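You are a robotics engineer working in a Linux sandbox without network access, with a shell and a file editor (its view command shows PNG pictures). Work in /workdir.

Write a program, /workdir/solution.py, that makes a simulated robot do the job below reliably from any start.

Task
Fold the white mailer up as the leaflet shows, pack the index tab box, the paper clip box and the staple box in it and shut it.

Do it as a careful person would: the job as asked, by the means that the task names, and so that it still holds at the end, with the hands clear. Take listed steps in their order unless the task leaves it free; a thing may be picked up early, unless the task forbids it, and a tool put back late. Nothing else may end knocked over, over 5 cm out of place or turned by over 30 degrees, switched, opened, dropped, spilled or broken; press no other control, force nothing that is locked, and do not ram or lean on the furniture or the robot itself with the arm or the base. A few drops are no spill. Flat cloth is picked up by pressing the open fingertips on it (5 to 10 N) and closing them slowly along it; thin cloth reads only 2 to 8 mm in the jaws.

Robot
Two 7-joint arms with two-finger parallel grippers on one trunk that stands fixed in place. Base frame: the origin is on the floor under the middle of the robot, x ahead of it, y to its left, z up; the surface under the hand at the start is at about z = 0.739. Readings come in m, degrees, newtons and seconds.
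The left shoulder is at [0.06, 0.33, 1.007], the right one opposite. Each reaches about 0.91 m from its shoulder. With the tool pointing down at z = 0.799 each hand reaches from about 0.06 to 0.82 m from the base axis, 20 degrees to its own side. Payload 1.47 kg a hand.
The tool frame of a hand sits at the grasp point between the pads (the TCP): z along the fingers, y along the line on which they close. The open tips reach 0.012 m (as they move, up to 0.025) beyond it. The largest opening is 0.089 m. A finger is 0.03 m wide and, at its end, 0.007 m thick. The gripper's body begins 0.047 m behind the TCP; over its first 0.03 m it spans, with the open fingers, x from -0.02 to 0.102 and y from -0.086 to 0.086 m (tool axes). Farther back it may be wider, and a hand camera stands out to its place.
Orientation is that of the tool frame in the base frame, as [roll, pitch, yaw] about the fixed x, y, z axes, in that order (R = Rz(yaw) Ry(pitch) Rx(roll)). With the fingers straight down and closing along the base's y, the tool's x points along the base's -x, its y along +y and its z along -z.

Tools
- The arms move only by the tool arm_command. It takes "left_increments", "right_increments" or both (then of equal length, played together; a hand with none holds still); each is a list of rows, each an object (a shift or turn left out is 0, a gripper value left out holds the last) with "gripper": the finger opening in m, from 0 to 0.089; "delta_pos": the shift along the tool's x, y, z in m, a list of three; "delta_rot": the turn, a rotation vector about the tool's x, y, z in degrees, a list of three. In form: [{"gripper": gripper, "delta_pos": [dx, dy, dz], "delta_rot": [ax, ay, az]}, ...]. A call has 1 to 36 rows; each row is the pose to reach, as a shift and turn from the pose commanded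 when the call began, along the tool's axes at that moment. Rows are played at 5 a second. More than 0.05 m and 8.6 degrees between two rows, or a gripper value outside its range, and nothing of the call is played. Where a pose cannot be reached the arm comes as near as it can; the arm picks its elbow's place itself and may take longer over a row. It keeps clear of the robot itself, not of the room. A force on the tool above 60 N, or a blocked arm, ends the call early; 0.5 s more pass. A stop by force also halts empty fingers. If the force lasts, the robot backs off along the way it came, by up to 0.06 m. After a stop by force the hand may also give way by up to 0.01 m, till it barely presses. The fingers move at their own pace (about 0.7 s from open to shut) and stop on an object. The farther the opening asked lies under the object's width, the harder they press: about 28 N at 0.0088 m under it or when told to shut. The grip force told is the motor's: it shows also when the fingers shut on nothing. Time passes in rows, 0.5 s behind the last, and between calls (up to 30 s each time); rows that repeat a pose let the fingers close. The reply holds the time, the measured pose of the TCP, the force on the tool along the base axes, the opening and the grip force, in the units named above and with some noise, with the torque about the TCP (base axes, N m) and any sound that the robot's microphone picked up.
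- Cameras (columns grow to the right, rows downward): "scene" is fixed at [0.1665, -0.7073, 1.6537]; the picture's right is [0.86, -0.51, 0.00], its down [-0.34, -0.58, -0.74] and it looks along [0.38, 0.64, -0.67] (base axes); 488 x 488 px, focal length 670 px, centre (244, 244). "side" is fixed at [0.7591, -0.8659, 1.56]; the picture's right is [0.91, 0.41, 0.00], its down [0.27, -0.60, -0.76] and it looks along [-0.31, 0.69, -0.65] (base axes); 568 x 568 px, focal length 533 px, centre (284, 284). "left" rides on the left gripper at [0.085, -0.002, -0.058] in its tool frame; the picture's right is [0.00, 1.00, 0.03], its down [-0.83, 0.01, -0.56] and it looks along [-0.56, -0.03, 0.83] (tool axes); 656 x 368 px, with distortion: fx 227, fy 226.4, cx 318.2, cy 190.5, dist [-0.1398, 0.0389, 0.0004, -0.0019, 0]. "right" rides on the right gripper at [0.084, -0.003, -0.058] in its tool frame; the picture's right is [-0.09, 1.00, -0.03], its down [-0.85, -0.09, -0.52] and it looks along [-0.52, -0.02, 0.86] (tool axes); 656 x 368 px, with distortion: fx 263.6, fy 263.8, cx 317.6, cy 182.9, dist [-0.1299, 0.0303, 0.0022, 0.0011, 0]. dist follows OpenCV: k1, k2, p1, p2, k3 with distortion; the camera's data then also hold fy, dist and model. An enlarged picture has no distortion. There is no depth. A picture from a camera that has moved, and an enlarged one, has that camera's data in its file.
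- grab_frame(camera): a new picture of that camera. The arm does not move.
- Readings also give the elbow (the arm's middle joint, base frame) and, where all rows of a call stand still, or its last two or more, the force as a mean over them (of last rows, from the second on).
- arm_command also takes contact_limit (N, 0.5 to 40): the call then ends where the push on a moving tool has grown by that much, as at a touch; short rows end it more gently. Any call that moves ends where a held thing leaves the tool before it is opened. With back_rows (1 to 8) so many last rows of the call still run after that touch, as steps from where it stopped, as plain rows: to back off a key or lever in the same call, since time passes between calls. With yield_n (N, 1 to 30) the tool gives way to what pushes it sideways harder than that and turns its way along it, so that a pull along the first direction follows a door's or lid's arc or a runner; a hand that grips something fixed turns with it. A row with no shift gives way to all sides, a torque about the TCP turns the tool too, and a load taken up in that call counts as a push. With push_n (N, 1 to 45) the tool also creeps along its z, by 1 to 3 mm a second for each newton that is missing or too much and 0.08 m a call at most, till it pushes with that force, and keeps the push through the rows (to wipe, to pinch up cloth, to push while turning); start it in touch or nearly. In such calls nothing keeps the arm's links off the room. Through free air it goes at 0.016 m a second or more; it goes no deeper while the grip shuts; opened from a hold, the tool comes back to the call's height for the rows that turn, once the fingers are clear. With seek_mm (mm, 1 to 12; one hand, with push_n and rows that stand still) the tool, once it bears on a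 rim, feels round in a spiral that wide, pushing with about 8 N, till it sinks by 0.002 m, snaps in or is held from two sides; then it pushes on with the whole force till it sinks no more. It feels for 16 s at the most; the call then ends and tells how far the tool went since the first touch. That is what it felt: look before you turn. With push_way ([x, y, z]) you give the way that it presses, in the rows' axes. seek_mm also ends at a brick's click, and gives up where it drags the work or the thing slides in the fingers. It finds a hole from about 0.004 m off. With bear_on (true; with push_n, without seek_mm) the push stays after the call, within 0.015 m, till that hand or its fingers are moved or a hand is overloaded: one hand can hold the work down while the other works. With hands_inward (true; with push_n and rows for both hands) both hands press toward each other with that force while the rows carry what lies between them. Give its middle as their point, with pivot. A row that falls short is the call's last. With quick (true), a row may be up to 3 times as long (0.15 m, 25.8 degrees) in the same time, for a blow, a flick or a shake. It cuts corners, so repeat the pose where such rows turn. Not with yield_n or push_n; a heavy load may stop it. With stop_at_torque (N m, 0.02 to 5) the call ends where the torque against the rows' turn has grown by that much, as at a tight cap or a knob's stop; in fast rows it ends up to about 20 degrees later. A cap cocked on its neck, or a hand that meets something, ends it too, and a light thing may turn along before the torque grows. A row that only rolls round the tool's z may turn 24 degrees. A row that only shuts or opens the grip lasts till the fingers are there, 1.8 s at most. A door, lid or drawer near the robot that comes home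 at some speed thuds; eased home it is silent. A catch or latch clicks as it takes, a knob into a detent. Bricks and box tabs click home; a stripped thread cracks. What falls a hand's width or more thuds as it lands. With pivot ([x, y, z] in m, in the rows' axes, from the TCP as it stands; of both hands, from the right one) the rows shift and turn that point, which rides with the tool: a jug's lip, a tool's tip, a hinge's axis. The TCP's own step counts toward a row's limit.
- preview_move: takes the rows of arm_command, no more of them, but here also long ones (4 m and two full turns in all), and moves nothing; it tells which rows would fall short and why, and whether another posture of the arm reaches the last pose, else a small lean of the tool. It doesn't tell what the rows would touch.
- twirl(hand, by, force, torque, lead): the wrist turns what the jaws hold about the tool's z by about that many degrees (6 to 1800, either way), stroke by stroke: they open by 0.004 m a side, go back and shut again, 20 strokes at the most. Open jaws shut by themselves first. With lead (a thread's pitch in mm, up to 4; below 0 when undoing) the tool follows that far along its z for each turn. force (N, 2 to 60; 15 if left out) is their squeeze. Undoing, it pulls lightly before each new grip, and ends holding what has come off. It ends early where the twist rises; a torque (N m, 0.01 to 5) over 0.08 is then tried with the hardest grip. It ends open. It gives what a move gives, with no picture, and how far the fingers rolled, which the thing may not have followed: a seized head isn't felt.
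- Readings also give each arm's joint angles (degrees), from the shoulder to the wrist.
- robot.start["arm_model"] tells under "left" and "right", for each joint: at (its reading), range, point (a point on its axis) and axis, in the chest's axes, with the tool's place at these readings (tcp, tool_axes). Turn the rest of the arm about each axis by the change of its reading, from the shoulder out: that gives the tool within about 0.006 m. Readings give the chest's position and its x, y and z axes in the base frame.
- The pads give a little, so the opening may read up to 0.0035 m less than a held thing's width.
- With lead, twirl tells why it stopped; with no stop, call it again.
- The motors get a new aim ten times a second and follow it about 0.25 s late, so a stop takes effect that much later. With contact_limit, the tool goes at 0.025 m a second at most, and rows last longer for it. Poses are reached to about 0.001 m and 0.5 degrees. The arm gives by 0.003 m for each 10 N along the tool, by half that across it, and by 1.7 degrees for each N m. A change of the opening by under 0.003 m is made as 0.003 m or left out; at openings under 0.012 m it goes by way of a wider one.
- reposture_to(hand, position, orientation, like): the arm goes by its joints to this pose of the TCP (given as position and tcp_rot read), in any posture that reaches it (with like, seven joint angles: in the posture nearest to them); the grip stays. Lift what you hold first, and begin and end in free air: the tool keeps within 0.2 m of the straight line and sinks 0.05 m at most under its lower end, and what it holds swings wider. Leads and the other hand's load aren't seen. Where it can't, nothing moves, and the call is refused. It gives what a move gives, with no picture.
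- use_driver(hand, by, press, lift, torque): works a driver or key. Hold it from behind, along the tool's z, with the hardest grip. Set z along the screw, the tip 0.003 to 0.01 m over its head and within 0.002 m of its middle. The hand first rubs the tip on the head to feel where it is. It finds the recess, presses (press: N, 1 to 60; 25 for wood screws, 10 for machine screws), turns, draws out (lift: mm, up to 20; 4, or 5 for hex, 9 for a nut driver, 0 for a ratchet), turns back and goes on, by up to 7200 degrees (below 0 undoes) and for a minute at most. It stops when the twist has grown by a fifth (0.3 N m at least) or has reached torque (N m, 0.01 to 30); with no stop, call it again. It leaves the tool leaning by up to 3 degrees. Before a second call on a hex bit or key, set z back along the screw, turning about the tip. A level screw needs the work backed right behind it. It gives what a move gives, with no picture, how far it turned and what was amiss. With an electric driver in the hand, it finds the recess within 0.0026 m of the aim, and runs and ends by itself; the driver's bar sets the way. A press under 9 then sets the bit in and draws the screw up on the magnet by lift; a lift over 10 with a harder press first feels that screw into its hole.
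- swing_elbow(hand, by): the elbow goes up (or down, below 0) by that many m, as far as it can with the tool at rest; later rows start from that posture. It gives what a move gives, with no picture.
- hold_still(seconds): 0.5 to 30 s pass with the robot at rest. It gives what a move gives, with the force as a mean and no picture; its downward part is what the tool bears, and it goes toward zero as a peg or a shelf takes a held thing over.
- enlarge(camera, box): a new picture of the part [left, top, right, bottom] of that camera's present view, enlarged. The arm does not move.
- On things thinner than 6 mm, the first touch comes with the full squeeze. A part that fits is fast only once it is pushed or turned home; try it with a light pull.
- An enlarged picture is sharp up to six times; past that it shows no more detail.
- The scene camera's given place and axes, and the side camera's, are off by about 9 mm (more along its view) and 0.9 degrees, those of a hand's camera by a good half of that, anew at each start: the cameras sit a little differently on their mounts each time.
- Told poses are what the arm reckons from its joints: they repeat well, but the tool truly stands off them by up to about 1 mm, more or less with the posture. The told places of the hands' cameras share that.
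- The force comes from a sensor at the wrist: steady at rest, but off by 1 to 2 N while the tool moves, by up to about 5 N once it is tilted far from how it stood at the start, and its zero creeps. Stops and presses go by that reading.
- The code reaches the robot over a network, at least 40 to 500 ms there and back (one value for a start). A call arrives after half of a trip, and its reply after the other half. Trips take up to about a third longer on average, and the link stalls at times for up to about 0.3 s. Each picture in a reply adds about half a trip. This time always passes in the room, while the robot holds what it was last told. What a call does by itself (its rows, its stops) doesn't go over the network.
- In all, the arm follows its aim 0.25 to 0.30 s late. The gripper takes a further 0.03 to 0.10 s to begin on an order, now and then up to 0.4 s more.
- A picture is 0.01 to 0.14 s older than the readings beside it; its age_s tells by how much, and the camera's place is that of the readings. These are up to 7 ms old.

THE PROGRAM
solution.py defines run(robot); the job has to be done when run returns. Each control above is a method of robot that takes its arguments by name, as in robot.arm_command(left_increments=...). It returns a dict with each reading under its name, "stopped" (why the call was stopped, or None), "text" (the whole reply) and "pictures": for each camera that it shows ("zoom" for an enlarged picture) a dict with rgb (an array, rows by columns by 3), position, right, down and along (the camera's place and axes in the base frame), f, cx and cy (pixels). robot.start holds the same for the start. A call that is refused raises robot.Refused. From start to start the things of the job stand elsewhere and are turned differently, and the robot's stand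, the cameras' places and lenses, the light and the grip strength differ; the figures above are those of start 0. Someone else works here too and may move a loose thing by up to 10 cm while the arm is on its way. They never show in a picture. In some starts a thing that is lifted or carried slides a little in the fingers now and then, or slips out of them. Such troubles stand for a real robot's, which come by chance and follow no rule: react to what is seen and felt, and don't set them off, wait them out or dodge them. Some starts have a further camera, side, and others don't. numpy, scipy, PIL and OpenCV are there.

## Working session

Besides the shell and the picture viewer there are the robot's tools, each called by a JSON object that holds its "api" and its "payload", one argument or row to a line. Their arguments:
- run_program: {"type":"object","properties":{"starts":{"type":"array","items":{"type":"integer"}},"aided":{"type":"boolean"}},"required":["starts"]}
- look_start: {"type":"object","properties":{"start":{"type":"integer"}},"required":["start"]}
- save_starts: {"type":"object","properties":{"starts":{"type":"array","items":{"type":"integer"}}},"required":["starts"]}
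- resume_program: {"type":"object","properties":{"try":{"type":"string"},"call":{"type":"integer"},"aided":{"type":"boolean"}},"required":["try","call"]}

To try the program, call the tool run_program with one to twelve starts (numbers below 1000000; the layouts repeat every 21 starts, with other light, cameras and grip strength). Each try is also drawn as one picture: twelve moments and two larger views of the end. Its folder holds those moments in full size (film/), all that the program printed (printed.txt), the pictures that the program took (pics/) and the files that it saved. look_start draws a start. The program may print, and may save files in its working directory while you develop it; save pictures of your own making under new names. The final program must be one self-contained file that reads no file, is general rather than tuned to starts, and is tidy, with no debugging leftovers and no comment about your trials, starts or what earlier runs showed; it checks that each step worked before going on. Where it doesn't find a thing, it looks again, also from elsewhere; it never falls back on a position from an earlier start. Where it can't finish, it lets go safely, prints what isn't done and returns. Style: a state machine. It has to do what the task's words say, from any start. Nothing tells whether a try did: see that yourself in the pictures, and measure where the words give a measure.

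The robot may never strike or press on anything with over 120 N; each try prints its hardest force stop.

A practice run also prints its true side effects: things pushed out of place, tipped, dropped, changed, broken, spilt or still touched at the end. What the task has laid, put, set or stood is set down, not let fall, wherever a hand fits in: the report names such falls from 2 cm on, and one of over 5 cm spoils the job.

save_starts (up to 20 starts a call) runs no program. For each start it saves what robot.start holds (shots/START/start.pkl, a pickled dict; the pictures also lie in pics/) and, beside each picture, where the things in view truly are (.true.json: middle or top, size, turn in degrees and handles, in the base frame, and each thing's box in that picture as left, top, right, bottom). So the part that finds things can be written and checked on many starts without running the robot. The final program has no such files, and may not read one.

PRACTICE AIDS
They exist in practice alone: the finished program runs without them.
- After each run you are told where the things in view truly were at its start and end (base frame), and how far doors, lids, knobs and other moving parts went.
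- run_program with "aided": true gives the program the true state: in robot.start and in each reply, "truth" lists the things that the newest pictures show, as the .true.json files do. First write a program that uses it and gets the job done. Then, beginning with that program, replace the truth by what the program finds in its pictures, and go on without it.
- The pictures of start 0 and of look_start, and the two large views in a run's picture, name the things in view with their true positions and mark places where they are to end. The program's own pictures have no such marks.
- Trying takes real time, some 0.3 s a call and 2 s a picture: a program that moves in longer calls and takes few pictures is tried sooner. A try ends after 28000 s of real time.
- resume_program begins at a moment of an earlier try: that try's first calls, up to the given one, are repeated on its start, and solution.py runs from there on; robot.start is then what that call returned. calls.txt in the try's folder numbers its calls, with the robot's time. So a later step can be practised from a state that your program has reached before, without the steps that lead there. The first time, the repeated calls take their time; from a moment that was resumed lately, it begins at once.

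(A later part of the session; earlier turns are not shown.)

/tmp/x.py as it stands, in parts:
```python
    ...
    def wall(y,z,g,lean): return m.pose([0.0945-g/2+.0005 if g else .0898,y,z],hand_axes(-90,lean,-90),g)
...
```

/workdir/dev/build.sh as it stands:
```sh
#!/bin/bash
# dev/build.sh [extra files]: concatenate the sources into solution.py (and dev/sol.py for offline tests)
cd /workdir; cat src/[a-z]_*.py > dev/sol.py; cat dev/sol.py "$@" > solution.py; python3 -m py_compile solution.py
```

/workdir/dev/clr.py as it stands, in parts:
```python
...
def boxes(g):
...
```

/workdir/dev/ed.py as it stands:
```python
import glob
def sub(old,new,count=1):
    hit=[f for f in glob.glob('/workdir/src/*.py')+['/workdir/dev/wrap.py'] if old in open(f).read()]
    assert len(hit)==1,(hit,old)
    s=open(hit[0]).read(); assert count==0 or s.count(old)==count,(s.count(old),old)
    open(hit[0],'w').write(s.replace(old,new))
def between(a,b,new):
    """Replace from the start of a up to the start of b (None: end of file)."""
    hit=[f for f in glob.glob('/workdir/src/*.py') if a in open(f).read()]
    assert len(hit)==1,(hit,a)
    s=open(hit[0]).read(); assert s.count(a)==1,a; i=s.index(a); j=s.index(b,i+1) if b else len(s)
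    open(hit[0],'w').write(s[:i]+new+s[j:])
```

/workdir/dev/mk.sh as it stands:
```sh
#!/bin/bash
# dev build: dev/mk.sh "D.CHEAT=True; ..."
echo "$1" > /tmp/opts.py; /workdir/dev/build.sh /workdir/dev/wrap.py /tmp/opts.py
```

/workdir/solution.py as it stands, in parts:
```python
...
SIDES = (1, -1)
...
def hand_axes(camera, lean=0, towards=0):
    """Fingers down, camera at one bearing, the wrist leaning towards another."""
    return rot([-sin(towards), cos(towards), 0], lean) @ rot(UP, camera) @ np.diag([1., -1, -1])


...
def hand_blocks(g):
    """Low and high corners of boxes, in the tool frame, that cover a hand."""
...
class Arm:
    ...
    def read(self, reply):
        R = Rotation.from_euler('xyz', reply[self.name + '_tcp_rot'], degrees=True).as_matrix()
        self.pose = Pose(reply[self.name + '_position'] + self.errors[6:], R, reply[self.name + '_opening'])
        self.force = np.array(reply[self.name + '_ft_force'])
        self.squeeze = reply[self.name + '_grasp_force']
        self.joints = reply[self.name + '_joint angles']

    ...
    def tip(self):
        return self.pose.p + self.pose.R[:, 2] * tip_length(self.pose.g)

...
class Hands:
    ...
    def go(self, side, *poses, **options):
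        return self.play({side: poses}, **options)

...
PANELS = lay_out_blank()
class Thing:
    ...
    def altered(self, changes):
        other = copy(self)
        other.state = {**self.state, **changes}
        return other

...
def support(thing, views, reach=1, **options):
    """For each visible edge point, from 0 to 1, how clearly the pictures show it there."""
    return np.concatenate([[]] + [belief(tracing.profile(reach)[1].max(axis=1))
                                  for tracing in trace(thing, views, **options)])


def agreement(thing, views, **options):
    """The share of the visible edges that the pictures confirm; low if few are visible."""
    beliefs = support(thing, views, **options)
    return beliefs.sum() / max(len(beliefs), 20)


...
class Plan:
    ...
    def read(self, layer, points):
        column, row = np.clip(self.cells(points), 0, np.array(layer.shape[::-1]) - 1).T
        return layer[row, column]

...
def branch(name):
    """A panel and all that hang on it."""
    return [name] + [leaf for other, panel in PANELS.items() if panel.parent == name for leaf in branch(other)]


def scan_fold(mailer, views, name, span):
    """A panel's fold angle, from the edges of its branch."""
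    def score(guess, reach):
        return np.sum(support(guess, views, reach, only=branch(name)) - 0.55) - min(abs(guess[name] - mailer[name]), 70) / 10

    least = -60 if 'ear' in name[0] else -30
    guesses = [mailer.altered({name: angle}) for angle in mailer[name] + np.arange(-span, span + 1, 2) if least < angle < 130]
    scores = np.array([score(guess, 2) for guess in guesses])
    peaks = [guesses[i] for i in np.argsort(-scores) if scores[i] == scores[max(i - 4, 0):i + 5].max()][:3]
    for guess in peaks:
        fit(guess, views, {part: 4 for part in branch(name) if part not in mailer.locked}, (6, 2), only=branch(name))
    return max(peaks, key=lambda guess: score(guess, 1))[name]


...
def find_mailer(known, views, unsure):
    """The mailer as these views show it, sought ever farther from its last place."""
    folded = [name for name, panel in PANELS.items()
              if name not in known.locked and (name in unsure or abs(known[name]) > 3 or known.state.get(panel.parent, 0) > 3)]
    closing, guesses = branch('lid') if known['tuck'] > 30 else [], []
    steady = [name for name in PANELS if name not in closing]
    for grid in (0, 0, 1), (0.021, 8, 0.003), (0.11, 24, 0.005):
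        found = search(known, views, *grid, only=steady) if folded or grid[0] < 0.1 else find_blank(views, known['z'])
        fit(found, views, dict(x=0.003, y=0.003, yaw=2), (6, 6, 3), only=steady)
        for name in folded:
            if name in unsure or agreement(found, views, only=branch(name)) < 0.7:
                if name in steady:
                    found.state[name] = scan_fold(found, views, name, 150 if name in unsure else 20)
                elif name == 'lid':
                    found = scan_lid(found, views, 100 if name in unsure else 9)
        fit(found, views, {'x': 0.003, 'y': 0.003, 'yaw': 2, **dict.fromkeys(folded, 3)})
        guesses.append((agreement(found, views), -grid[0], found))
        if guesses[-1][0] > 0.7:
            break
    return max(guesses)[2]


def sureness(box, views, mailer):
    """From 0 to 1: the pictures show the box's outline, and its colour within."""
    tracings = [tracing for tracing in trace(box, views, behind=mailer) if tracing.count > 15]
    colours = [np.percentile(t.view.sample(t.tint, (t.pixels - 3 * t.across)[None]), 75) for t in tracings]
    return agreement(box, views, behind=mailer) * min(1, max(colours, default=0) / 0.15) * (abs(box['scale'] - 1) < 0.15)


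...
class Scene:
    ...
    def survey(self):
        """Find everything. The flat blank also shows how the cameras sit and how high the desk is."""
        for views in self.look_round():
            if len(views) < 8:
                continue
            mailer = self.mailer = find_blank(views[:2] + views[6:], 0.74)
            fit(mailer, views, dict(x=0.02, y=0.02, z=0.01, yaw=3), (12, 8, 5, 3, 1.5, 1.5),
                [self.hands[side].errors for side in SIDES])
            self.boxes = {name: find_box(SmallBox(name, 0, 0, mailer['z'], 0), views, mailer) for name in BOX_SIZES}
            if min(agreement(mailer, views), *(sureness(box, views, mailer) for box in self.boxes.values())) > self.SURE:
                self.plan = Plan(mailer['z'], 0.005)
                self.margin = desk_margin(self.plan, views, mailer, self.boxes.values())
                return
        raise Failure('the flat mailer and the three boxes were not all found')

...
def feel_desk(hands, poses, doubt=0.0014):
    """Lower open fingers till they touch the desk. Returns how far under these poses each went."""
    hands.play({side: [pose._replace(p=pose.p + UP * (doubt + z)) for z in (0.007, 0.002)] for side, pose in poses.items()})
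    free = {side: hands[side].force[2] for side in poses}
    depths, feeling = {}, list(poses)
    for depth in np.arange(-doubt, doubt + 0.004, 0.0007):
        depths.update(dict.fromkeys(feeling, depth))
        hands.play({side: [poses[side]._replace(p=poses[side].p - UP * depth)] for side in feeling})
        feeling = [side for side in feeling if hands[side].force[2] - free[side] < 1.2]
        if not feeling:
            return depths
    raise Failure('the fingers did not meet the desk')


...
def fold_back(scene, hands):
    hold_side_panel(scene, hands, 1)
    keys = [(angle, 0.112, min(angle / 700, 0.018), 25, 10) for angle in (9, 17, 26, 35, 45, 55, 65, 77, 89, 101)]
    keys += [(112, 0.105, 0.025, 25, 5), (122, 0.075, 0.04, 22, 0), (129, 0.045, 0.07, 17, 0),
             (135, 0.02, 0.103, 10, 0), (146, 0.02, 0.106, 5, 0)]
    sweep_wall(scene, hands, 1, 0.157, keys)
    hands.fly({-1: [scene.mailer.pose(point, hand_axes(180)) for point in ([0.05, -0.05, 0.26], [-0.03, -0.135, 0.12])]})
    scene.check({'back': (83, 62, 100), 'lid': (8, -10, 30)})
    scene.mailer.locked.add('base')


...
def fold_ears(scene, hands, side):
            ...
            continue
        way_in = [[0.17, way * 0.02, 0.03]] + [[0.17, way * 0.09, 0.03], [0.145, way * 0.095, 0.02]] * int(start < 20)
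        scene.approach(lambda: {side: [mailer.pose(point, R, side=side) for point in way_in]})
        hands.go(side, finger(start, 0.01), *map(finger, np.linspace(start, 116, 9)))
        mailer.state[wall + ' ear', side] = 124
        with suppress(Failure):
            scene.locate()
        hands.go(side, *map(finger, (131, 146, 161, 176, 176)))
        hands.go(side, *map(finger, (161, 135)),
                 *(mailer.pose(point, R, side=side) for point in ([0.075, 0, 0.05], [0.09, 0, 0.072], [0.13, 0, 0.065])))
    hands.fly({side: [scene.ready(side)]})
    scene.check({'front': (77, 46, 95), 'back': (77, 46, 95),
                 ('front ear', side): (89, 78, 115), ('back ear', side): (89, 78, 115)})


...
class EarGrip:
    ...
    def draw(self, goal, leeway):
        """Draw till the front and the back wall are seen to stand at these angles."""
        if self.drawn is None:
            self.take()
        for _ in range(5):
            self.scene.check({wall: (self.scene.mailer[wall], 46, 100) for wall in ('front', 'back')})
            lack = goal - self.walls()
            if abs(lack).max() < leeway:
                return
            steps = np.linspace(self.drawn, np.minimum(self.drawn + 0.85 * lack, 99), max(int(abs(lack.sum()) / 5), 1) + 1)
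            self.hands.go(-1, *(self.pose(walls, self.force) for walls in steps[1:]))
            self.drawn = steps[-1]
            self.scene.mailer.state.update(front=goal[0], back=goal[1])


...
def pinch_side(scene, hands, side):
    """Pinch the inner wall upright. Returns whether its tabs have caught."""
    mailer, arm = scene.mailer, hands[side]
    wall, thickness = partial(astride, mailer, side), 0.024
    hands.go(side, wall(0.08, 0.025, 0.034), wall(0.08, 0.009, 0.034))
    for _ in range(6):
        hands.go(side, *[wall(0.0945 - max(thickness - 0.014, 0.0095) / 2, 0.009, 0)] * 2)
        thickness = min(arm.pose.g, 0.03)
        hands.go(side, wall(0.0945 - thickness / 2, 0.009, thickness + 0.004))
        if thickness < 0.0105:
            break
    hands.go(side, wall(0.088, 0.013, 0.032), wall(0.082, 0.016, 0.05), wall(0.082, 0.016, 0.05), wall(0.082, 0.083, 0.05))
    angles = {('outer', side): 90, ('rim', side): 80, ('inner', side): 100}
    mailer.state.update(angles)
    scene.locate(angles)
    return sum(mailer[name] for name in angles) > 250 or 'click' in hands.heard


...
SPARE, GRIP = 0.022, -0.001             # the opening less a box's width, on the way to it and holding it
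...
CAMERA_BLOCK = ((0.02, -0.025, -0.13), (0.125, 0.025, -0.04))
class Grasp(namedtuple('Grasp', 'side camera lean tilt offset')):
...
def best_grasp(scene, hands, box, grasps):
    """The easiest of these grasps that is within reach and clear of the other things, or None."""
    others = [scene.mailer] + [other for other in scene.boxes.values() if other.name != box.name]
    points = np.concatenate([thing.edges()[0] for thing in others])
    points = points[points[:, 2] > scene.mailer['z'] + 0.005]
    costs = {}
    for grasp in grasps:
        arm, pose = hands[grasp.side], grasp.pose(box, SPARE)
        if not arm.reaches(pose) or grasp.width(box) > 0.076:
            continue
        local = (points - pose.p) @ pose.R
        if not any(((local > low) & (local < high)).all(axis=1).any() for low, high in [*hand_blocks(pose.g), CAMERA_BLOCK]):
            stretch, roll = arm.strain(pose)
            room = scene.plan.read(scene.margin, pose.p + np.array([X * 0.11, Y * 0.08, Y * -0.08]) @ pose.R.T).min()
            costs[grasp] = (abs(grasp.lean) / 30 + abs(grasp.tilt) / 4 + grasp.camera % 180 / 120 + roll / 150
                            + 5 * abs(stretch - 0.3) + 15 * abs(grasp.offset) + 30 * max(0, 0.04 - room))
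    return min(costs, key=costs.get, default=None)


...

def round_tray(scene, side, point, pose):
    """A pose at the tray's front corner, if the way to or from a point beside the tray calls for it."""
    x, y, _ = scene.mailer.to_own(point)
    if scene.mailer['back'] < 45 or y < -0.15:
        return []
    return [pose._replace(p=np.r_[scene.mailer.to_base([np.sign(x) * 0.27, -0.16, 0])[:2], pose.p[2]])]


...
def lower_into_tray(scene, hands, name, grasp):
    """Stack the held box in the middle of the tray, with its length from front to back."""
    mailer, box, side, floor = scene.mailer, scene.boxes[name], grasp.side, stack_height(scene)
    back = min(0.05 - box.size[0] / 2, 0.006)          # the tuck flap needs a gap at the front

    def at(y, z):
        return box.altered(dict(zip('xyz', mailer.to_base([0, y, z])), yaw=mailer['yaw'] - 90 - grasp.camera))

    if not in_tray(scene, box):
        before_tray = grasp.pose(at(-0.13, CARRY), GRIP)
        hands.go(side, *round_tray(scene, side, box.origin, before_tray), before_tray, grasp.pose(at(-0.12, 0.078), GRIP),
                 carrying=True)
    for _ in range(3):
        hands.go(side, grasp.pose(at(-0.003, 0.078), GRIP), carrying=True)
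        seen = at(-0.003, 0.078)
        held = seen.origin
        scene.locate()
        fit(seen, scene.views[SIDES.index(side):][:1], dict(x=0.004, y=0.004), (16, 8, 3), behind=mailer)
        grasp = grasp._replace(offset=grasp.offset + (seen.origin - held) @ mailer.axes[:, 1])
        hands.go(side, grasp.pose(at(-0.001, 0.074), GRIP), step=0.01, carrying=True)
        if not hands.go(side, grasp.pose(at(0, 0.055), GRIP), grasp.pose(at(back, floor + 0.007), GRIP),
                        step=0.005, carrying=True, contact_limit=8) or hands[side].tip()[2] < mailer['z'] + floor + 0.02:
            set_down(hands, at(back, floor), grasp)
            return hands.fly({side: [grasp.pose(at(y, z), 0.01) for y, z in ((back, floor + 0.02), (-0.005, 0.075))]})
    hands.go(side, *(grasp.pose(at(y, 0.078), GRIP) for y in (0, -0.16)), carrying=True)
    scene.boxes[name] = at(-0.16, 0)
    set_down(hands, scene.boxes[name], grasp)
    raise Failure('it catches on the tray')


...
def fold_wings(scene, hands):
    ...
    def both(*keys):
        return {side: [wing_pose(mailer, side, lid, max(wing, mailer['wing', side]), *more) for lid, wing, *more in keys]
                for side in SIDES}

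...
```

```bash
cd /workdir && cat > /tmp/e2.py <<'EOF'
from ed import *
sub('''        return np.sum(support(guess, views, reach, only=branch(name)) - 0.55) - min(abs(guess[name] - mailer[name]), 70) / 10
''','''        surprise = min(abs(guess[name] - mailer[name]), 70) / 10
        return np.sum(support(guess, views, reach, only=branch(name)) - 0.55) - surprise
''')
sub('''    guesses = [mailer.altered({name: angle}) for angle in mailer[name] + np.arange(-span, span + 1, 2) if least < angle < 130]
''','''    guesses = [mailer.altered({name: angle}) for angle in mailer[name] + np.arange(-span, span + 1, 2)
               if least < angle < 130]
''')
sub('''    folded = [name for name, panel in PANELS.items()
              if name not in known.locked and (name in unsure''','''    folded = [name for name, panel in PANELS.items() if name not in known.locked
              and (name in unsure''')
sub('''    return agreement(box, views, behind=mailer) * min(1, max(colours, default=0) / 0.15) * (abs(box['scale'] - 1) < 0.15)
''','''    right_size = abs(box['scale'] - 1) < 0.15
    return agreement(box, views, behind=mailer) * min(1, max(colours, default=0) / 0.15) * right_size
''')
sub('''            if min(agreement(mailer, views), *(sureness(box, views, mailer) for box in self.boxes.values())) > self.SURE:
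''','''            worst_box = min(sureness(box, views, mailer) for box in self.boxes.values())
            if min(agreement(mailer, views), worst_box) > self.SURE:
''')
sub('''for z in (0.007, 0.002)] for side, pose in poses.items()})''','''for z in (0.007, 0.002)]
                for side, pose in poses.items()})''')
sub('''[scene.mailer.pose(point, hand_axes(180)) for point in ([0.05''','''[scene.mailer.pose(point, hand_axes(180))
                    for point in ([0.05''')
sub('''        hands.go(side, *map(finger, (161, 135)),
                 *(mailer.pose(point, R, side=side) for point in ([0.075, 0, 0.05], [0.09, 0, 0.072], [0.13, 0, 0.065])))
''','''        way_out = [0.075, 0, 0.05], [0.09, 0, 0.072], [0.13, 0, 0.065]
        hands.go(side, *map(finger, (161, 135)), *(mailer.pose(point, R, side=side) for point in way_out))
''')
sub('''            steps = np.linspace(self.drawn, np.minimum(self.drawn + 0.85 * lack, 99), max(int(abs(lack.sum()) / 5), 1) + 1)
''','''            count = max(int(abs(lack.sum()) / 5), 1)
            steps = np.linspace(self.drawn, np.minimum(self.drawn + 0.85 * lack, 99), count + 1)
''')
sub('''wall(0.082, 0.016, 0.05), wall(0.082, 0.016, 0.05), wall(0.082, 0.083, 0.05))''','''*[wall(0.082, 0.016, 0.05)] * 2, wall(0.082, 0.083, 0.05))''')
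sub('''        local = (points - pose.p) @ pose.R
        if not any(((local > low) & (local < high)).all(axis=1).any() for low, high in [*hand_blocks(pose.g), CAMERA_BLOCK]):''','''        local, blocks = (points - pose.p) @ pose.R, [*hand_blocks(pose.g), CAMERA_BLOCK]
        if not any(((local > low) & (local < high)).all(axis=1).any() for low, high in blocks):''')
sub('def round_tray(scene, side, point, pose):','def round_tray(scene, point, pose):')
sub('round_tray(scene, side, box.origin','round_tray(scene, box.origin')
sub('''        if not hands.go(side, grasp.pose(at(0, 0.055), GRIP), grasp.pose(at(back, floor + 0.007), GRIP),
                        step=0.005, carrying=True, contact_limit=8) or hands[side].tip()[2] < mailer['z'] + floor + 0.02:
''','''        touched = hands.go(side, grasp.pose(at(0, 0.055), GRIP), grasp.pose(at(back, floor + 0.007), GRIP),
                           step=0.005, carrying=True, contact_limit=8)
        if not touched or hands[side].tip()[2] < mailer['z'] + floor + 0.02:
''')
sub('''*more) for lid, wing, *more in keys]
                for side in SIDES}''','''*more)
                       for lid, wing, *more in keys] for side in SIDES}''')
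EOF
dev/py /tmp/e2.py; python3 - <<'EOF'
import glob,re
for i,f in enumerate(sorted(glob.glob('/workdir/src/*.py'))):
    s=open(f).read().strip('\n')+'\n'
    open(f,'w').write(('\n\n' if i else '')+s)
EOF
dev/build.sh && awk 'length>120' solution.py; grep -n -Pzo '\n\n\n\n' solution.py | head -2; wc -l solution.py; dev/mk.sh "ATTEMPTS=4"
```

```text
1937 solution.py
```

{"api": "run_program", "payload": {
  "starts": [224,245,222,227,228,240],
  "aided": true
}}

```text
start 224: the program ran to its end; ended at 851 s after 586 calls; force stops 0; side effects: none; picture: runs/110_start224/film.png
truly, at the start (base frame, m): white mailer middle [0.558, 0.147, 0.746], turned 135.0 degrees; index tab box middle [0.694, -0.142, 0.752], turned -158.0 degrees; white mailer inside top [0.555, 0.144, 0.748], turned 135.0 degrees; paper clip box middle [0.811, -0.004, 0.754], turned 24.0 degrees; staple box middle [0.713, 0.35, 0.753], turned -49.0 degrees; white mailer right wall top middle [0.443, 0.261, 0.746], turned to 0.0 degrees (shut 90.0, open 0.0); white mailer right outer wall middle [0.468, 0.236, 0.746], turned to -0.0 degrees (shut 90.0, open 0.0); white mailer right inner wall middle [0.418, 0.286, 0.746], turned to 0.0 degrees (shut 90.0, open 0.0); white mailer right front ear middle [0.537, 0.287, 0.746], turned to -0.0 degrees (shut 90.0, open 0.0); white mailer right back ear middle [0.417, 0.167, 0.746], turned to 0.0 degrees (shut 90.0, open 0.0); white mailer front wall middle [0.618, 0.208, 0.746], turned to 0.0 degrees (shut 90.0, open 0.0); white mailer back wall middle [0.497, 0.085, 0.746], turned to -0.0 degrees (shut 90.0, open 0.0); white mailer right lid wing middle [0.362, 0.1, 0.746], turned to 0.0 degrees (shut 90.0, open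 0.0); white mailer left lid wing middle [0.512, -0.049, 0.746], turned to 0.0 degrees (shut 90.0, open 0.0); white mailer tuck flap middle [0.38, -0.033, 0.746], turned to -0.0 degrees (shut 90.0, open 0.0); white mailer lid middle [0.437, 0.025, 0.746], turned to -0.0 degrees (shut 90.0, open 0.0)
truly, at the end (base frame, m): white mailer middle [0.432, 0.002, 0.746], turned 89.0 degrees; index tab box middle [0.428, 0.003, 0.755], turned 179.0 degrees; white mailer inside top [0.428, 0.002, 0.748], turned 89.0 degrees; paper clip box middle [0.429, 0.002, 0.772], turned -2.0 degrees; staple box middle [0.429, 0.001, 0.789], turned -2.0 degrees; white mailer left wall top middle [0.43, -0.089, 0.811], turned to 93.7 degrees (shut 90.0, open 0.0); white mailer right wall top middle [0.434, 0.092, 0.811], turned to 92.7 degrees (shut 90.0, open 0.0); white mailer left front ear middle [0.461, -0.089, 0.778], turned to 89.5 degrees (shut 90.0, open 0.0); white mailer right front ear middle [0.464, 0.091, 0.778], turned to 89.5 degrees (shut 90.0, open 0.0); white mailer left outer wall middle [0.43, -0.092, 0.779], turned to 89.6 degrees (shut 90.0, open 0.0); white mailer right outer wall middle [0.434, 0.095, 0.779], turned to 89.6 degrees (shut 90.0, open 0.0); white mailer left inner wall middle [0.43, -0.085, 0.779], turned to 85.7 degrees (shut 90.0, open 0.0); white mailer left lid wing middle [0.429, -0.081, 0.785], turned to 89.0 degrees (shut 90.0, open 0.0); white mailer right inner wall middle [0.434, 0.088, 0.779], turned to 86.7 degrees (shut 90.0, open 0.0); white mailer right lid wing middle [0.432, 0.084, 0.785], turned to 89.1 degrees (shut 90.0, open 0.0); white mailer left back ear middle [0.401, -0.088, 0.777], turned to 89.5 degrees (shut 90.0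, open 0.0)
truly, parts that move: white mailer right wall top turns from 90 (shut) to 0 (open) degrees: 0 at the start, 0 to 99.3 on the way, 92.7 at the end; white mailer right outer wall turns from 90 (shut) to 0 (open) degrees: -0 at the start, -0.1 to 90.4 on the way, 89.6 at the end; white mailer right inner wall turns from 90 (shut) to 0 (open) degrees: 0 at the start, 0 to 105 on the way, 86.7 at the end; white mailer right front ear turns from 90 (shut) to 0 (open) degrees: -0 at the start, -13.9 to 172 on the way, 89.5 at the end; white mailer right back ear turns from 90 (shut) to 0 (open) degrees: 0 at the start, -21.9 to 172 on the way, 89.5 at the end; white mailer front wall turns from 90 (shut) to 0 (open) degrees: 0 at the start, 0 to 143.1 on the way, 89.2 at the end; white mailer back wall turns from 90 (shut) to 0 (open) degrees: -0 at the start, -0 to 145.7 on the way, 91.2 at the end; white mailer right lid wing turns from 90 (shut) to 0 (open) degrees: 0 at the start, 0 to 97.7 on the way, 89.1 at the end
The mailer is folded, packed and shut.

start 245: the program ran to its end; ended at 992 s after 612 calls; force stops 0; side effects: none; picture: runs/110_start245/film.png
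truly, at the start (base frame, m): white mailer middle [0.558, 0.147, 0.746], turned 135.0 degrees; index tab box middle [0.694, -0.142, 0.752], turned -158.0 degrees; white mailer inside top [0.555, 0.144, 0.748], turned 135.0 degrees; paper clip box middle [0.811, -0.004, 0.754], turned 24.0 degrees; staple box middle [0.713, 0.35, 0.753], turned -49.0 degrees; white mailer right inner wall middle [0.418, 0.286, 0.746], turned to 0.0 degrees (shut 90.0, open 0.0); white mailer right wall top middle [0.443, 0.261, 0.746], turned to 0.0 degrees (shut 90.0, open 0.0); white mailer right outer wall middle [0.468, 0.236, 0.746], turned to -0.0 degrees (shut 90.0, open 0.0); white mailer right front ear middle [0.537, 0.288, 0.746], turned to -0.0 degrees (shut 90.0, open 0.0); white mailer right back ear middle [0.417, 0.167, 0.746], turned to 0.0 degrees (shut 90.0, open 0.0); white mailer left lid wing middle [0.512, -0.049, 0.746], turned to 0.0 degrees (shut 90.0, open 0.0); white mailer tuck flap middle [0.38, -0.032, 0.746], turned to -0.0 degrees (shut 90.0, open 0.0); white mailer front wall middle [0.618, 0.208, 0.746], turned to 0.0 degrees (shut 90.0, open 0.0); white mailer lid middle [0.437, 0.025, 0.746], turned to -0.0 degrees (shut 90.0, open 0.0); white mailer right lid wing middle [0.362, 0.1, 0.746], turned to 0.0 degrees (shut 90.0, open 0.0); white mailer left back ear middle [0.579, 0.007, 0.746], turned to 0.0 degrees (shut 90.0, open 0.0)
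truly, at the end (base frame, m): white mailer middle [0.431, -0.002, 0.746], turned 90.0 degrees; index tab box middle [0.428, -0.001, 0.755], turned 179.0 degrees; white mailer inside top [0.427, -0.002, 0.748], turned 90.0 degrees; paper clip box middle [0.428, -0.002, 0.772], turned -1.0 degrees; staple box middle [0.426, -0.002, 0.789], turned -1.0 degrees; white mailer left wall top middle [0.431, -0.092, 0.811], turned to 93.9 degrees (shut 90.0, open 0.0); white mailer right wall top middle [0.431, 0.089, 0.811], turned to 92.9 degrees (shut 90.0, open 0.0); white mailer left front ear middle [0.461, -0.092, 0.778], turned to 89.5 degrees (shut 90.0, open 0.0); white mailer right front ear middle [0.461, 0.088, 0.778], turned to 89.5 degrees (shut 90.0, open 0.0); white mailer left outer wall middle [0.431, -0.095, 0.779], turned to 89.6 degrees (shut 90.0, open 0.0); white mailer right outer wall middle [0.431, 0.092, 0.779], turned to 89.6 degrees (shut 90.0, open 0.0); white mailer left inner wall middle [0.431, -0.088, 0.779], turned to 85.5 degrees (shut 90.0, open 0.0); white mailer left lid wing middle [0.429, -0.084, 0.785], turned to 89.0 degrees (shut 90.0, open 0.0); white mailer right inner wall middle [0.431, 0.085, 0.779], turned to 86.4 degrees (shut 90.0, open 0.0); white mailer right lid wing middle [0.43, 0.081, 0.785], turned to 89.1 degrees (shut 90.0, open 0.0); white mailer left back ear middle [0.401, -0.092, 0.777], turned to 89.5 degrees (shut 90.0, open 0.0)
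truly, parts that move: white mailer right inner wall turns from 90 (shut) to 0 (open) degrees: 0 at the start, 0 to 109.3 on the way, 86.4 at the end; white mailer right wall top turns from 90 (shut) to 0 (open) degrees: 0 at the start, 0 to 99.1 on the way, 92.9 at the end; white mailer right outer wall turns from 90 (shut) to 0 (open) degrees: -0 at the start, -0.1 to 90.4 on the way, 89.6 at the end; white mailer right front ear turns from 90 (shut) to 0 (open) degrees: -0 at the start, -13.2 to 172 on the way, 89.5 at the end; white mailer right back ear turns from 90 (shut) to 0 (open) degrees: 0 at the start, -17.7 to 153.1 on the way, 89.5 at the end; white mailer left lid wing turns from 90 (shut) to 0 (open) degrees: 0 at the start, 0 to 96.7 on the way, 89 at the end; white mailer tuck flap turns from 90 (shut) to 0 (open) degrees: -0 at the start, -1.6 to 108.6 on the way, 88.2 at the end; white mailer front wall turns from 90 (shut) to 0 (open) degrees: 0 at the start, 0 to 142.8 on the way, 89.2 at the end
Could not pack the paper clip box: the box has slipped out of the fingers.
The mailer is folded, packed and shut.

start 222: the program ran to its end; ended at 943 s after 585 calls; force stops 0; side effects: none; picture: runs/110_start222/film.png
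truly, at the start (base frame, m): white mailer middle [0.513, 0.039, 0.737], turned -90.0 degrees; index tab box middle [0.878, -0.277, 0.743], turned -166.0 degrees; white mailer inside top [0.517, 0.039, 0.739], turned -90.0 degrees; paper clip box middle [0.651, -0.209, 0.744], turned 108.0 degrees; staple box middle [0.388, 0.296, 0.744], turned -135.0 degrees; white mailer left front ear middle [0.428, 0.153, 0.737], turned to -0.0 degrees (shut 90.0, open 0.0); white mailer left outer wall middle [0.513, 0.165, 0.737], turned to -0.0 degrees (shut 90.0, open 0.0); white mailer front wall middle [0.427, 0.039, 0.737], turned to 0.0 degrees (shut 90.0, open 0.0); white mailer left wall top middle [0.513, 0.201, 0.737], turned to 0.0 degrees (shut 90.0, open 0.0); white mailer left inner wall middle [0.513, 0.236, 0.737], turned to 0.0 degrees (shut 90.0, open 0.0); white mailer right inner wall middle [0.513, -0.158, 0.737], turned to 0.0 degrees (shut 90.0, open 0.0); white mailer right wall top middle [0.513, -0.123, 0.737], turned to 0.0 degrees (shut 90.0, open 0.0); white mailer right front ear middle [0.428, -0.075, 0.737], turned to -0.0 degrees (shut 90.0, open 0.0); white mailer left back ear middle [0.598, 0.152, 0.737], turned to 0.0 degrees (shut 90.0, open 0.0); white mailer right outer wall middle [0.513, -0.087, 0.737], turned to -0.0 degrees (shut 90.0, open 0.0); white mailer back wall middle [0.599, 0.039, 0.737], turned to -0.0 degrees (shut 90.0, open 0.0)
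truly, at the end (base frame, m): white mailer middle [0.442, -0.001, 0.737], turned 89.0 degrees; index tab box middle [0.439, -0.001, 0.746], turned 179.0 degrees; white mailer inside top [0.438, -0.001, 0.739], turned 89.0 degrees; paper clip box middle [0.435, -0.002, 0.762], turned -1.0 degrees; staple box middle [0.434, -0.001, 0.779], turned 179.0 degrees; white mailer left wall top middle [0.441, -0.091, 0.802], turned to 93.7 degrees (shut 90.0, open 0.0); white mailer right wall top middle [0.443, 0.09, 0.802], turned to 93.5 degrees (shut 90.0, open 0.0); white mailer left front ear middle [0.471, -0.091, 0.769], turned to 89.5 degrees (shut 90.0, open 0.0); white mailer right front ear middle [0.474, 0.089, 0.769], turned to 89.5 degrees (shut 90.0, open 0.0); white mailer left outer wall middle [0.441, -0.094, 0.77], turned to 89.6 degrees (shut 90.0, open 0.0); white mailer right outer wall middle [0.443, 0.093, 0.77], turned to 89.6 degrees (shut 90.0, open 0.0); white mailer left inner wall middle [0.441, -0.087, 0.77], turned to 85.7 degrees (shut 90.0, open 0.0); white mailer left lid wing middle [0.439, -0.083, 0.776], turned to 89.0 degrees (shut 90.0, open 0.0); white mailer right inner wall middle [0.443, 0.086, 0.77], turned to 85.9 degrees (shut 90.0, open 0.0); white mailer right lid wing middle [0.442, 0.082, 0.776], turned to 89.1 degrees (shut 90.0, open 0.0); white mailer left back ear middle [0.411, -0.09, 0.768], turned to 89.5 degrees (shut 90.0, open 0.0)
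truly, parts that move: white mailer left front ear turns from 90 (shut) to 0 (open) degrees: -0 at the start, -20.1 to 171.1 on the way, 89.5 at the end; white mailer left outer wall turns from 90 (shut) to 0 (open) degrees: -0 at the start, -0.1 to 90.5 on the way, 89.6 at the end; white mailer front wall turns from 90 (shut) to 0 (open) degrees: 0 at the start, 0 to 145.3 on the way, 89.2 at the end; white mailer left wall top turns from 90 (shut) to 0 (open) degrees: 0 at the start, 0 to 99.4 on the way, 93.7 at the end; white mailer left inner wall turns from 90 (shut) to 0 (open) degrees: 0 at the start, 0 to 109.5 on the way, 85.7 at the end; white mailer right inner wall turns from 90 (shut) to 0 (open) degrees: 0 at the start, 0 to 108.8 on the way, 85.9 at the end; white mailer right wall top turns from 90 (shut) to 0 (open) degrees: 0 at the start, 0 to 98.7 on the way, 93.5 at the end; white mailer right front ear turns from 90 (shut) to 0 (open) degrees: -0 at the start, -20.1 to 172 on the way, 89.5 at the end
The mailer is folded, packed and shut.

start 227: the program ran to its end; ended at 1001 s after 522 calls; force stops 0; side effects: none; picture: runs/110_start227/film.png
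truly, at the start (base frame, m): white mailer middle [0.504, -0.1, 0.74], turned 166.0 degrees; index tab box middle [0.686, -0.351, 0.747], turned -90.0 degrees; white mailer inside top [0.503, -0.104, 0.741], turned 166.0 degrees; paper clip box middle [0.576, 0.343, 0.747], turned -55.0 degrees; staple box middle [0.801, -0.145, 0.746], turned 131.0 degrees; white mailer right front ear middle [0.414, 0.009, 0.74], turned to -0.0 degrees (shut 90.0, open 0.0); white mailer front wall middle [0.525, -0.017, 0.74], turned to 0.0 degrees (shut 90.0, open 0.0); white mailer right outer wall middle [0.382, -0.071, 0.74], turned to -0.0 degrees (shut 90.0, open 0.0); white mailer right wall top middle [0.347, -0.062, 0.74], turned to 0.0 degrees (shut 90.0, open 0.0); white mailer right inner wall middle [0.313, -0.054, 0.74], turned to 0.0 degrees (shut 90.0, open 0.0); white mailer right lid wing middle [0.361, -0.242, 0.74], turned to 0.0 degrees (shut 90.0, open 0.0); white mailer lid middle [0.464, -0.267, 0.74], turned to -0.0 degrees (shut 90.0, open 0.0); white mailer tuck flap middle [0.445, -0.346, 0.74], turned to -0.0 degrees (shut 90.0, open 0.0); white mailer right back ear middle [0.374, -0.156, 0.74], turned to 0.0 degrees (shut 90.0, open 0.0); white mailer left front ear middle [0.635, -0.045, 0.74], turned to -0.0 degrees (shut 90.0, open 0.0); white mailer back wall middle [0.484, -0.185, 0.74], turned to -0.0 degrees (shut 90.0, open 0.0)
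truly, at the end (base frame, m): white mailer middle [0.43, 0.002, 0.74], turned 90.0 degrees; index tab box middle [0.428, 0.002, 0.75], turned 1.0 degrees; white mailer inside top [0.426, 0.002, 0.741], turned 90.0 degrees; paper clip box middle [0.425, 0.002, 0.767], turned 1.0 degrees; staple box middle [0.425, 0.002, 0.783], turned 0.0 degrees; white mailer left wall top middle [0.43, -0.089, 0.805], turned to 93.8 degrees (shut 90.0, open 0.0); white mailer right wall top middle [0.429, 0.092, 0.805], turned to 92.9 degrees (shut 90.0, open 0.0); white mailer left front ear middle [0.461, -0.088, 0.771], turned to 89.5 degrees (shut 90.0, open 0.0); white mailer right front ear middle [0.46, 0.092, 0.771], turned to 89.5 degrees (shut 90.0, open 0.0); white mailer left outer wall middle [0.43, -0.092, 0.773], turned to 89.6 degrees (shut 90.0, open 0.0); white mailer right outer wall middle [0.429, 0.095, 0.773], turned to 89.6 degrees (shut 90.0, open 0.0); white mailer left inner wall middle [0.43, -0.085, 0.772], turned to 85.5 degrees (shut 90.0, open 0.0); white mailer left lid wing middle [0.429, -0.081, 0.779], turned to 89.0 degrees (shut 90.0, open 0.0); white mailer right inner wall middle [0.429, 0.088, 0.773], turned to 86.5 degrees (shut 90.0, open 0.0); white mailer right lid wing middle [0.428, 0.084, 0.779], turned to 89.1 degrees (shut 90.0, open 0.0); white mailer left back ear middle [0.401, -0.089, 0.771], turned to 89.5 degrees (shut 90.0, open 0.0)
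truly, parts that move: white mailer right front ear turns from 90 (shut) to 0 (open) degrees: -0 at the start, -7.2 to 172 on the way, 89.5 at the end; white mailer front wall turns from 90 (shut) to 0 (open) degrees: 0 at the start, 0 to 140.1 on the way, 89.3 at the end; white mailer right outer wall turns from 90 (shut) to 0 (open) degrees: -0 at the start, -0.1 to 90.4 on the way, 89.6 at the end; white mailer right wall top turns from 90 (shut) to 0 (open) degrees: 0 at the start, 0 to 98.8 on the way, 92.9 at the end; white mailer right inner wall turns from 90 (shut) to 0 (open) degrees: 0 at the start, 0 to 108.9 on the way, 86.5 at the end; white mailer right lid wing turns from 90 (shut) to 0 (open) degrees: 0 at the start, 0 to 97.2 on the way, 89.1 at the end; white mailer lid turns from 90 (shut) to 0 (open) degrees: -0 at the start, -8.5 to 91.5 on the way, 91.5 at the end; white mailer tuck flap turns from 90 (shut) to 0 (open) degrees: -0 at the start, -1.6 to 104.5 on the way, 88.2 at the end
The mailer is folded, packed and shut.

start 228: the program ran to its end; ended at 1124 s after 576 calls; force stops 0; side effects: none; picture: runs/110_start228/film.png
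truly, at the start (base frame, m): white mailer middle [0.523, 0.182, 0.747], turned -171.0 degrees; index tab box middle [0.872, 0.098, 0.753], turned -167.0 degrees; white mailer inside top [0.524, 0.178, 0.749], turned -171.0 degrees; paper clip box middle [0.6, 0.485, 0.753], turned 138.0 degrees; staple box middle [0.596, -0.186, 0.754], turned 119.0 degrees; white mailer right front ear middle [0.398, 0.249, 0.747], turned to -0.0 degrees (shut 90.0, open 0.0); white mailer front wall middle [0.51, 0.267, 0.747], turned to 0.0 degrees (shut 90.0, open 0.0); white mailer right outer wall middle [0.399, 0.163, 0.747], turned to -0.0 degrees (shut 90.0, open 0.0); white mailer right wall top middle [0.363, 0.158, 0.747], turned to 0.0 degrees (shut 90.0, open 0.0); white mailer left front ear middle [0.623, 0.283, 0.747], turned to -0.0 degrees (shut 90.0, open 0.0); white mailer right lid wing middle [0.444, -0.004, 0.747], turned to 0.0 degrees (shut 90.0, open 0.0); white mailer right inner wall middle [0.328, 0.152, 0.747], turned to 0.0 degrees (shut 90.0, open 0.0); white mailer right back ear middle [0.423, 0.081, 0.747], turned to 0.0 degrees (shut 90.0, open 0.0); white mailer left outer wall middle [0.648, 0.2, 0.747], turned to -0.0 degrees (shut 90.0, open 0.0); white mailer back wall middle [0.536, 0.096, 0.747], turned to -0.0 degrees (shut 90.0, open 0.0); white mailer lid middle [0.549, 0.012, 0.747], turned to -0.0 degrees (shut 90.0, open 0.0)
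truly, at the end (base frame, m): white mailer middle [0.446, -0.005, 0.747], turned 90.0 degrees; index tab box middle [0.44, -0.005, 0.756], turned 180.0 degrees; white mailer inside top [0.442, -0.005, 0.749], turned 90.0 degrees; paper clip box middle [0.44, -0.005, 0.772], turned 180.0 degrees; staple box middle [0.442, -0.004, 0.788], turned -180.0 degrees; white mailer left wall top middle [0.445, -0.095, 0.812], turned to 93.7 degrees (shut 90.0, open 0.0); white mailer right wall top middle [0.446, 0.086, 0.812], turned to 92.4 degrees (shut 90.0, open 0.0); white mailer left front ear middle [0.476, -0.095, 0.779], turned to 89.5 degrees (shut 90.0, open 0.0); white mailer right front ear middle [0.476, 0.085, 0.779], turned to 89.5 degrees (shut 90.0, open 0.0); white mailer left outer wall middle [0.445, -0.098, 0.78], turned to 89.6 degrees (shut 90.0, open 0.0); white mailer right outer wall middle [0.446, 0.089, 0.78], turned to 89.6 degrees (shut 90.0, open 0.0); white mailer left inner wall middle [0.445, -0.091, 0.78], turned to 85.6 degrees (shut 90.0, open 0.0); white mailer left lid wing middle [0.444, -0.087, 0.786], turned to 89.0 degrees (shut 90.0, open 0.0); white mailer right inner wall middle [0.446, 0.082, 0.78], turned to 87.0 degrees (shut 90.0, open 0.0); white mailer right lid wing middle [0.445, 0.078, 0.786], turned to 89.1 degrees (shut 90.0, open 0.0); white mailer left back ear middle [0.416, -0.095, 0.778], turned to 89.5 degrees (shut 90.0, open 0.0)
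truly, parts that move: white mailer right front ear turns from 90 (shut) to 0 (open) degrees: -0 at the start, -19.4 to 172 on the way, 89.5 at the end; white mailer front wall turns from 90 (shut) to 0 (open) degrees: 0 at the start, 0 to 145.1 on the way, 89.2 at the end; white mailer right outer wall turns from 90 (shut) to 0 (open) degrees: -0 at the start, -0.1 to 90.5 on the way, 89.6 at the end; white mailer right wall top turns from 90 (shut) to 0 (open) degrees: 0 at the start, 0 to 98.7 on the way, 92.4 at the end; white mailer left front ear turns from 90 (shut) to 0 (open) degrees: -0 at the start, -19.4 to 172 on the way, 89.5 at the end; white mailer right lid wing turns from 90 (shut) to 0 (open) degrees: 0 at the start, 0 to 97.1 on the way, 89.1 at the end; white mailer right inner wall turns from 90 (shut) to 0 (open) degrees: 0 at the start, 0 to 108.4 on the way, 87 at the end; white mailer right back ear turns from 90 (shut) to 0 (open) degrees: 0 at the start, -21.7 to 172 on the way, 89.5 at the end
The mailer is folded, packed and shut.

start 240: the program ran to its end; ended at 1082 s after 646 calls; force stops 0; side effects: none; picture: runs/110_start240/film.png
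truly, at the start (base frame, m): white mailer middle [0.578, -0.143, 0.743], turned 47.0 degrees; index tab box middle [0.784, -0.352, 0.749], turned -36.0 degrees; white mailer inside top [0.575, -0.141, 0.744], turned 47.0 degrees; paper clip box middle [0.814, -0.194, 0.75], turned 1.0 degrees; staple box middle [0.688, 0.257, 0.749], turned 69.0 degrees; white mailer left front ear middle [0.562, -0.285, 0.743], turned to -0.0 degrees (shut 90.0, open 0.0); white mailer left wall top middle [0.467, -0.261, 0.743], turned to 0.0 degrees (shut 90.0, open 0.0); white mailer left inner wall middle [0.443, -0.287, 0.743], turned to 0.0 degrees (shut 90.0, open 0.0); white mailer left outer wall middle [0.492, -0.235, 0.743], turned to -0.0 degrees (shut 90.0, open 0.0); white mailer front wall middle [0.641, -0.203, 0.743], turned to 0.0 degrees (shut 90.0, open 0.0); white mailer tuck flap middle [0.394, 0.03, 0.743], turned to -0.0 degrees (shut 90.0, open 0.0); white mailer lid middle [0.453, -0.026, 0.743], turned to -0.0 degrees (shut 90.0, open 0.0); white mailer left back ear middle [0.438, -0.168, 0.743], turned to 0.0 degrees (shut 90.0, open 0.0); white mailer right lid wing middle [0.525, 0.051, 0.743], turned to 0.0 degrees (shut 90.0, open 0.0); white mailer left lid wing middle [0.38, -0.103, 0.743], turned to 0.0 degrees (shut 90.0, open 0.0); white mailer back wall middle [0.515, -0.084, 0.743], turned to -0.0 degrees (shut 90.0, open 0.0)
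truly, at the end (base frame, m): white mailer middle [0.439, -0.001, 0.743], turned 90.0 degrees; index tab box middle [0.434, -0.001, 0.752], turned 179.0 degrees; white mailer inside top [0.435, -0.001, 0.744], turned 90.0 degrees; paper clip box middle [0.437, -0.002, 0.77], turned -1.0 degrees; staple box middle [0.437, -0.003, 0.787], turned 0.0 degrees; white mailer left wall top middle [0.439, -0.091, 0.807], turned to 93.7 degrees (shut 90.0, open 0.0); white mailer right wall top middle [0.44, 0.089, 0.807], turned to 92.1 degrees (shut 90.0, open 0.0); white mailer left front ear middle [0.469, -0.092, 0.774], turned to 89.5 degrees (shut 90.0, open 0.0); white mailer right front ear middle [0.47, 0.089, 0.774], turned to 89.5 degrees (shut 90.0, open 0.0); white mailer left outer wall middle [0.439, -0.095, 0.775], turned to 89.6 degrees (shut 90.0, open 0.0); white mailer right outer wall middle [0.44, 0.092, 0.775], turned to 89.6 degrees (shut 90.0, open 0.0); white mailer left inner wall middle [0.439, -0.088, 0.775], turned to 85.7 degrees (shut 90.0, open 0.0); white mailer left lid wing middle [0.437, -0.084, 0.781], turned to 89.0 degrees (shut 90.0, open 0.0); white mailer right inner wall middle [0.44, 0.085, 0.775], turned to 87.2 degrees (shut 90.0, open 0.0); white mailer right lid wing middle [0.438, 0.081, 0.781], turned to 89.1 degrees (shut 90.0, open 0.0); white mailer left back ear middle [0.409, -0.091, 0.773], turned to 89.5 degrees (shut 90.0, open 0.0)
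truly, parts that move: white mailer left front ear turns from 90 (shut) to 0 (open) degrees: -0 at the start, -17 to 172 on the way, 89.5 at the end; white mailer left wall top turns from 90 (shut) to 0 (open) degrees: 0 at the start, 0 to 99.3 on the way, 93.7 at the end; white mailer left inner wall turns from 90 (shut) to 0 (open) degrees: 0 at the start, 0 to 106.9 on the way, 85.7 at the end; white mailer left outer wall turns from 90 (shut) to 0 (open) degrees: -0 at the start, -0.1 to 90.4 on the way, 89.6 at the end; white mailer front wall turns from 90 (shut) to 0 (open) degrees: 0 at the start, 0 to 144.1 on the way, 89.2 at the end; white mailer tuck flap turns from 90 (shut) to 0 (open) degrees: -0 at the start, -1.7 to 113.7 on the way, 88.2 at the end; white mailer lid turns from 90 (shut) to 0 (open) degrees: -0 at the start, -8.6 to 91.4 on the way, 91.4 at the end; white mailer left back ear turns from 90 (shut) to 0 (open) degrees: 0 at the start, -16.3 to 169.9 on the way, 89.5 at the end
Could not lift the back wall: it has slipped off the finger.
Could not lift the back wall: it has slipped off the finger.
The mailer is folded, packed and shut.
```

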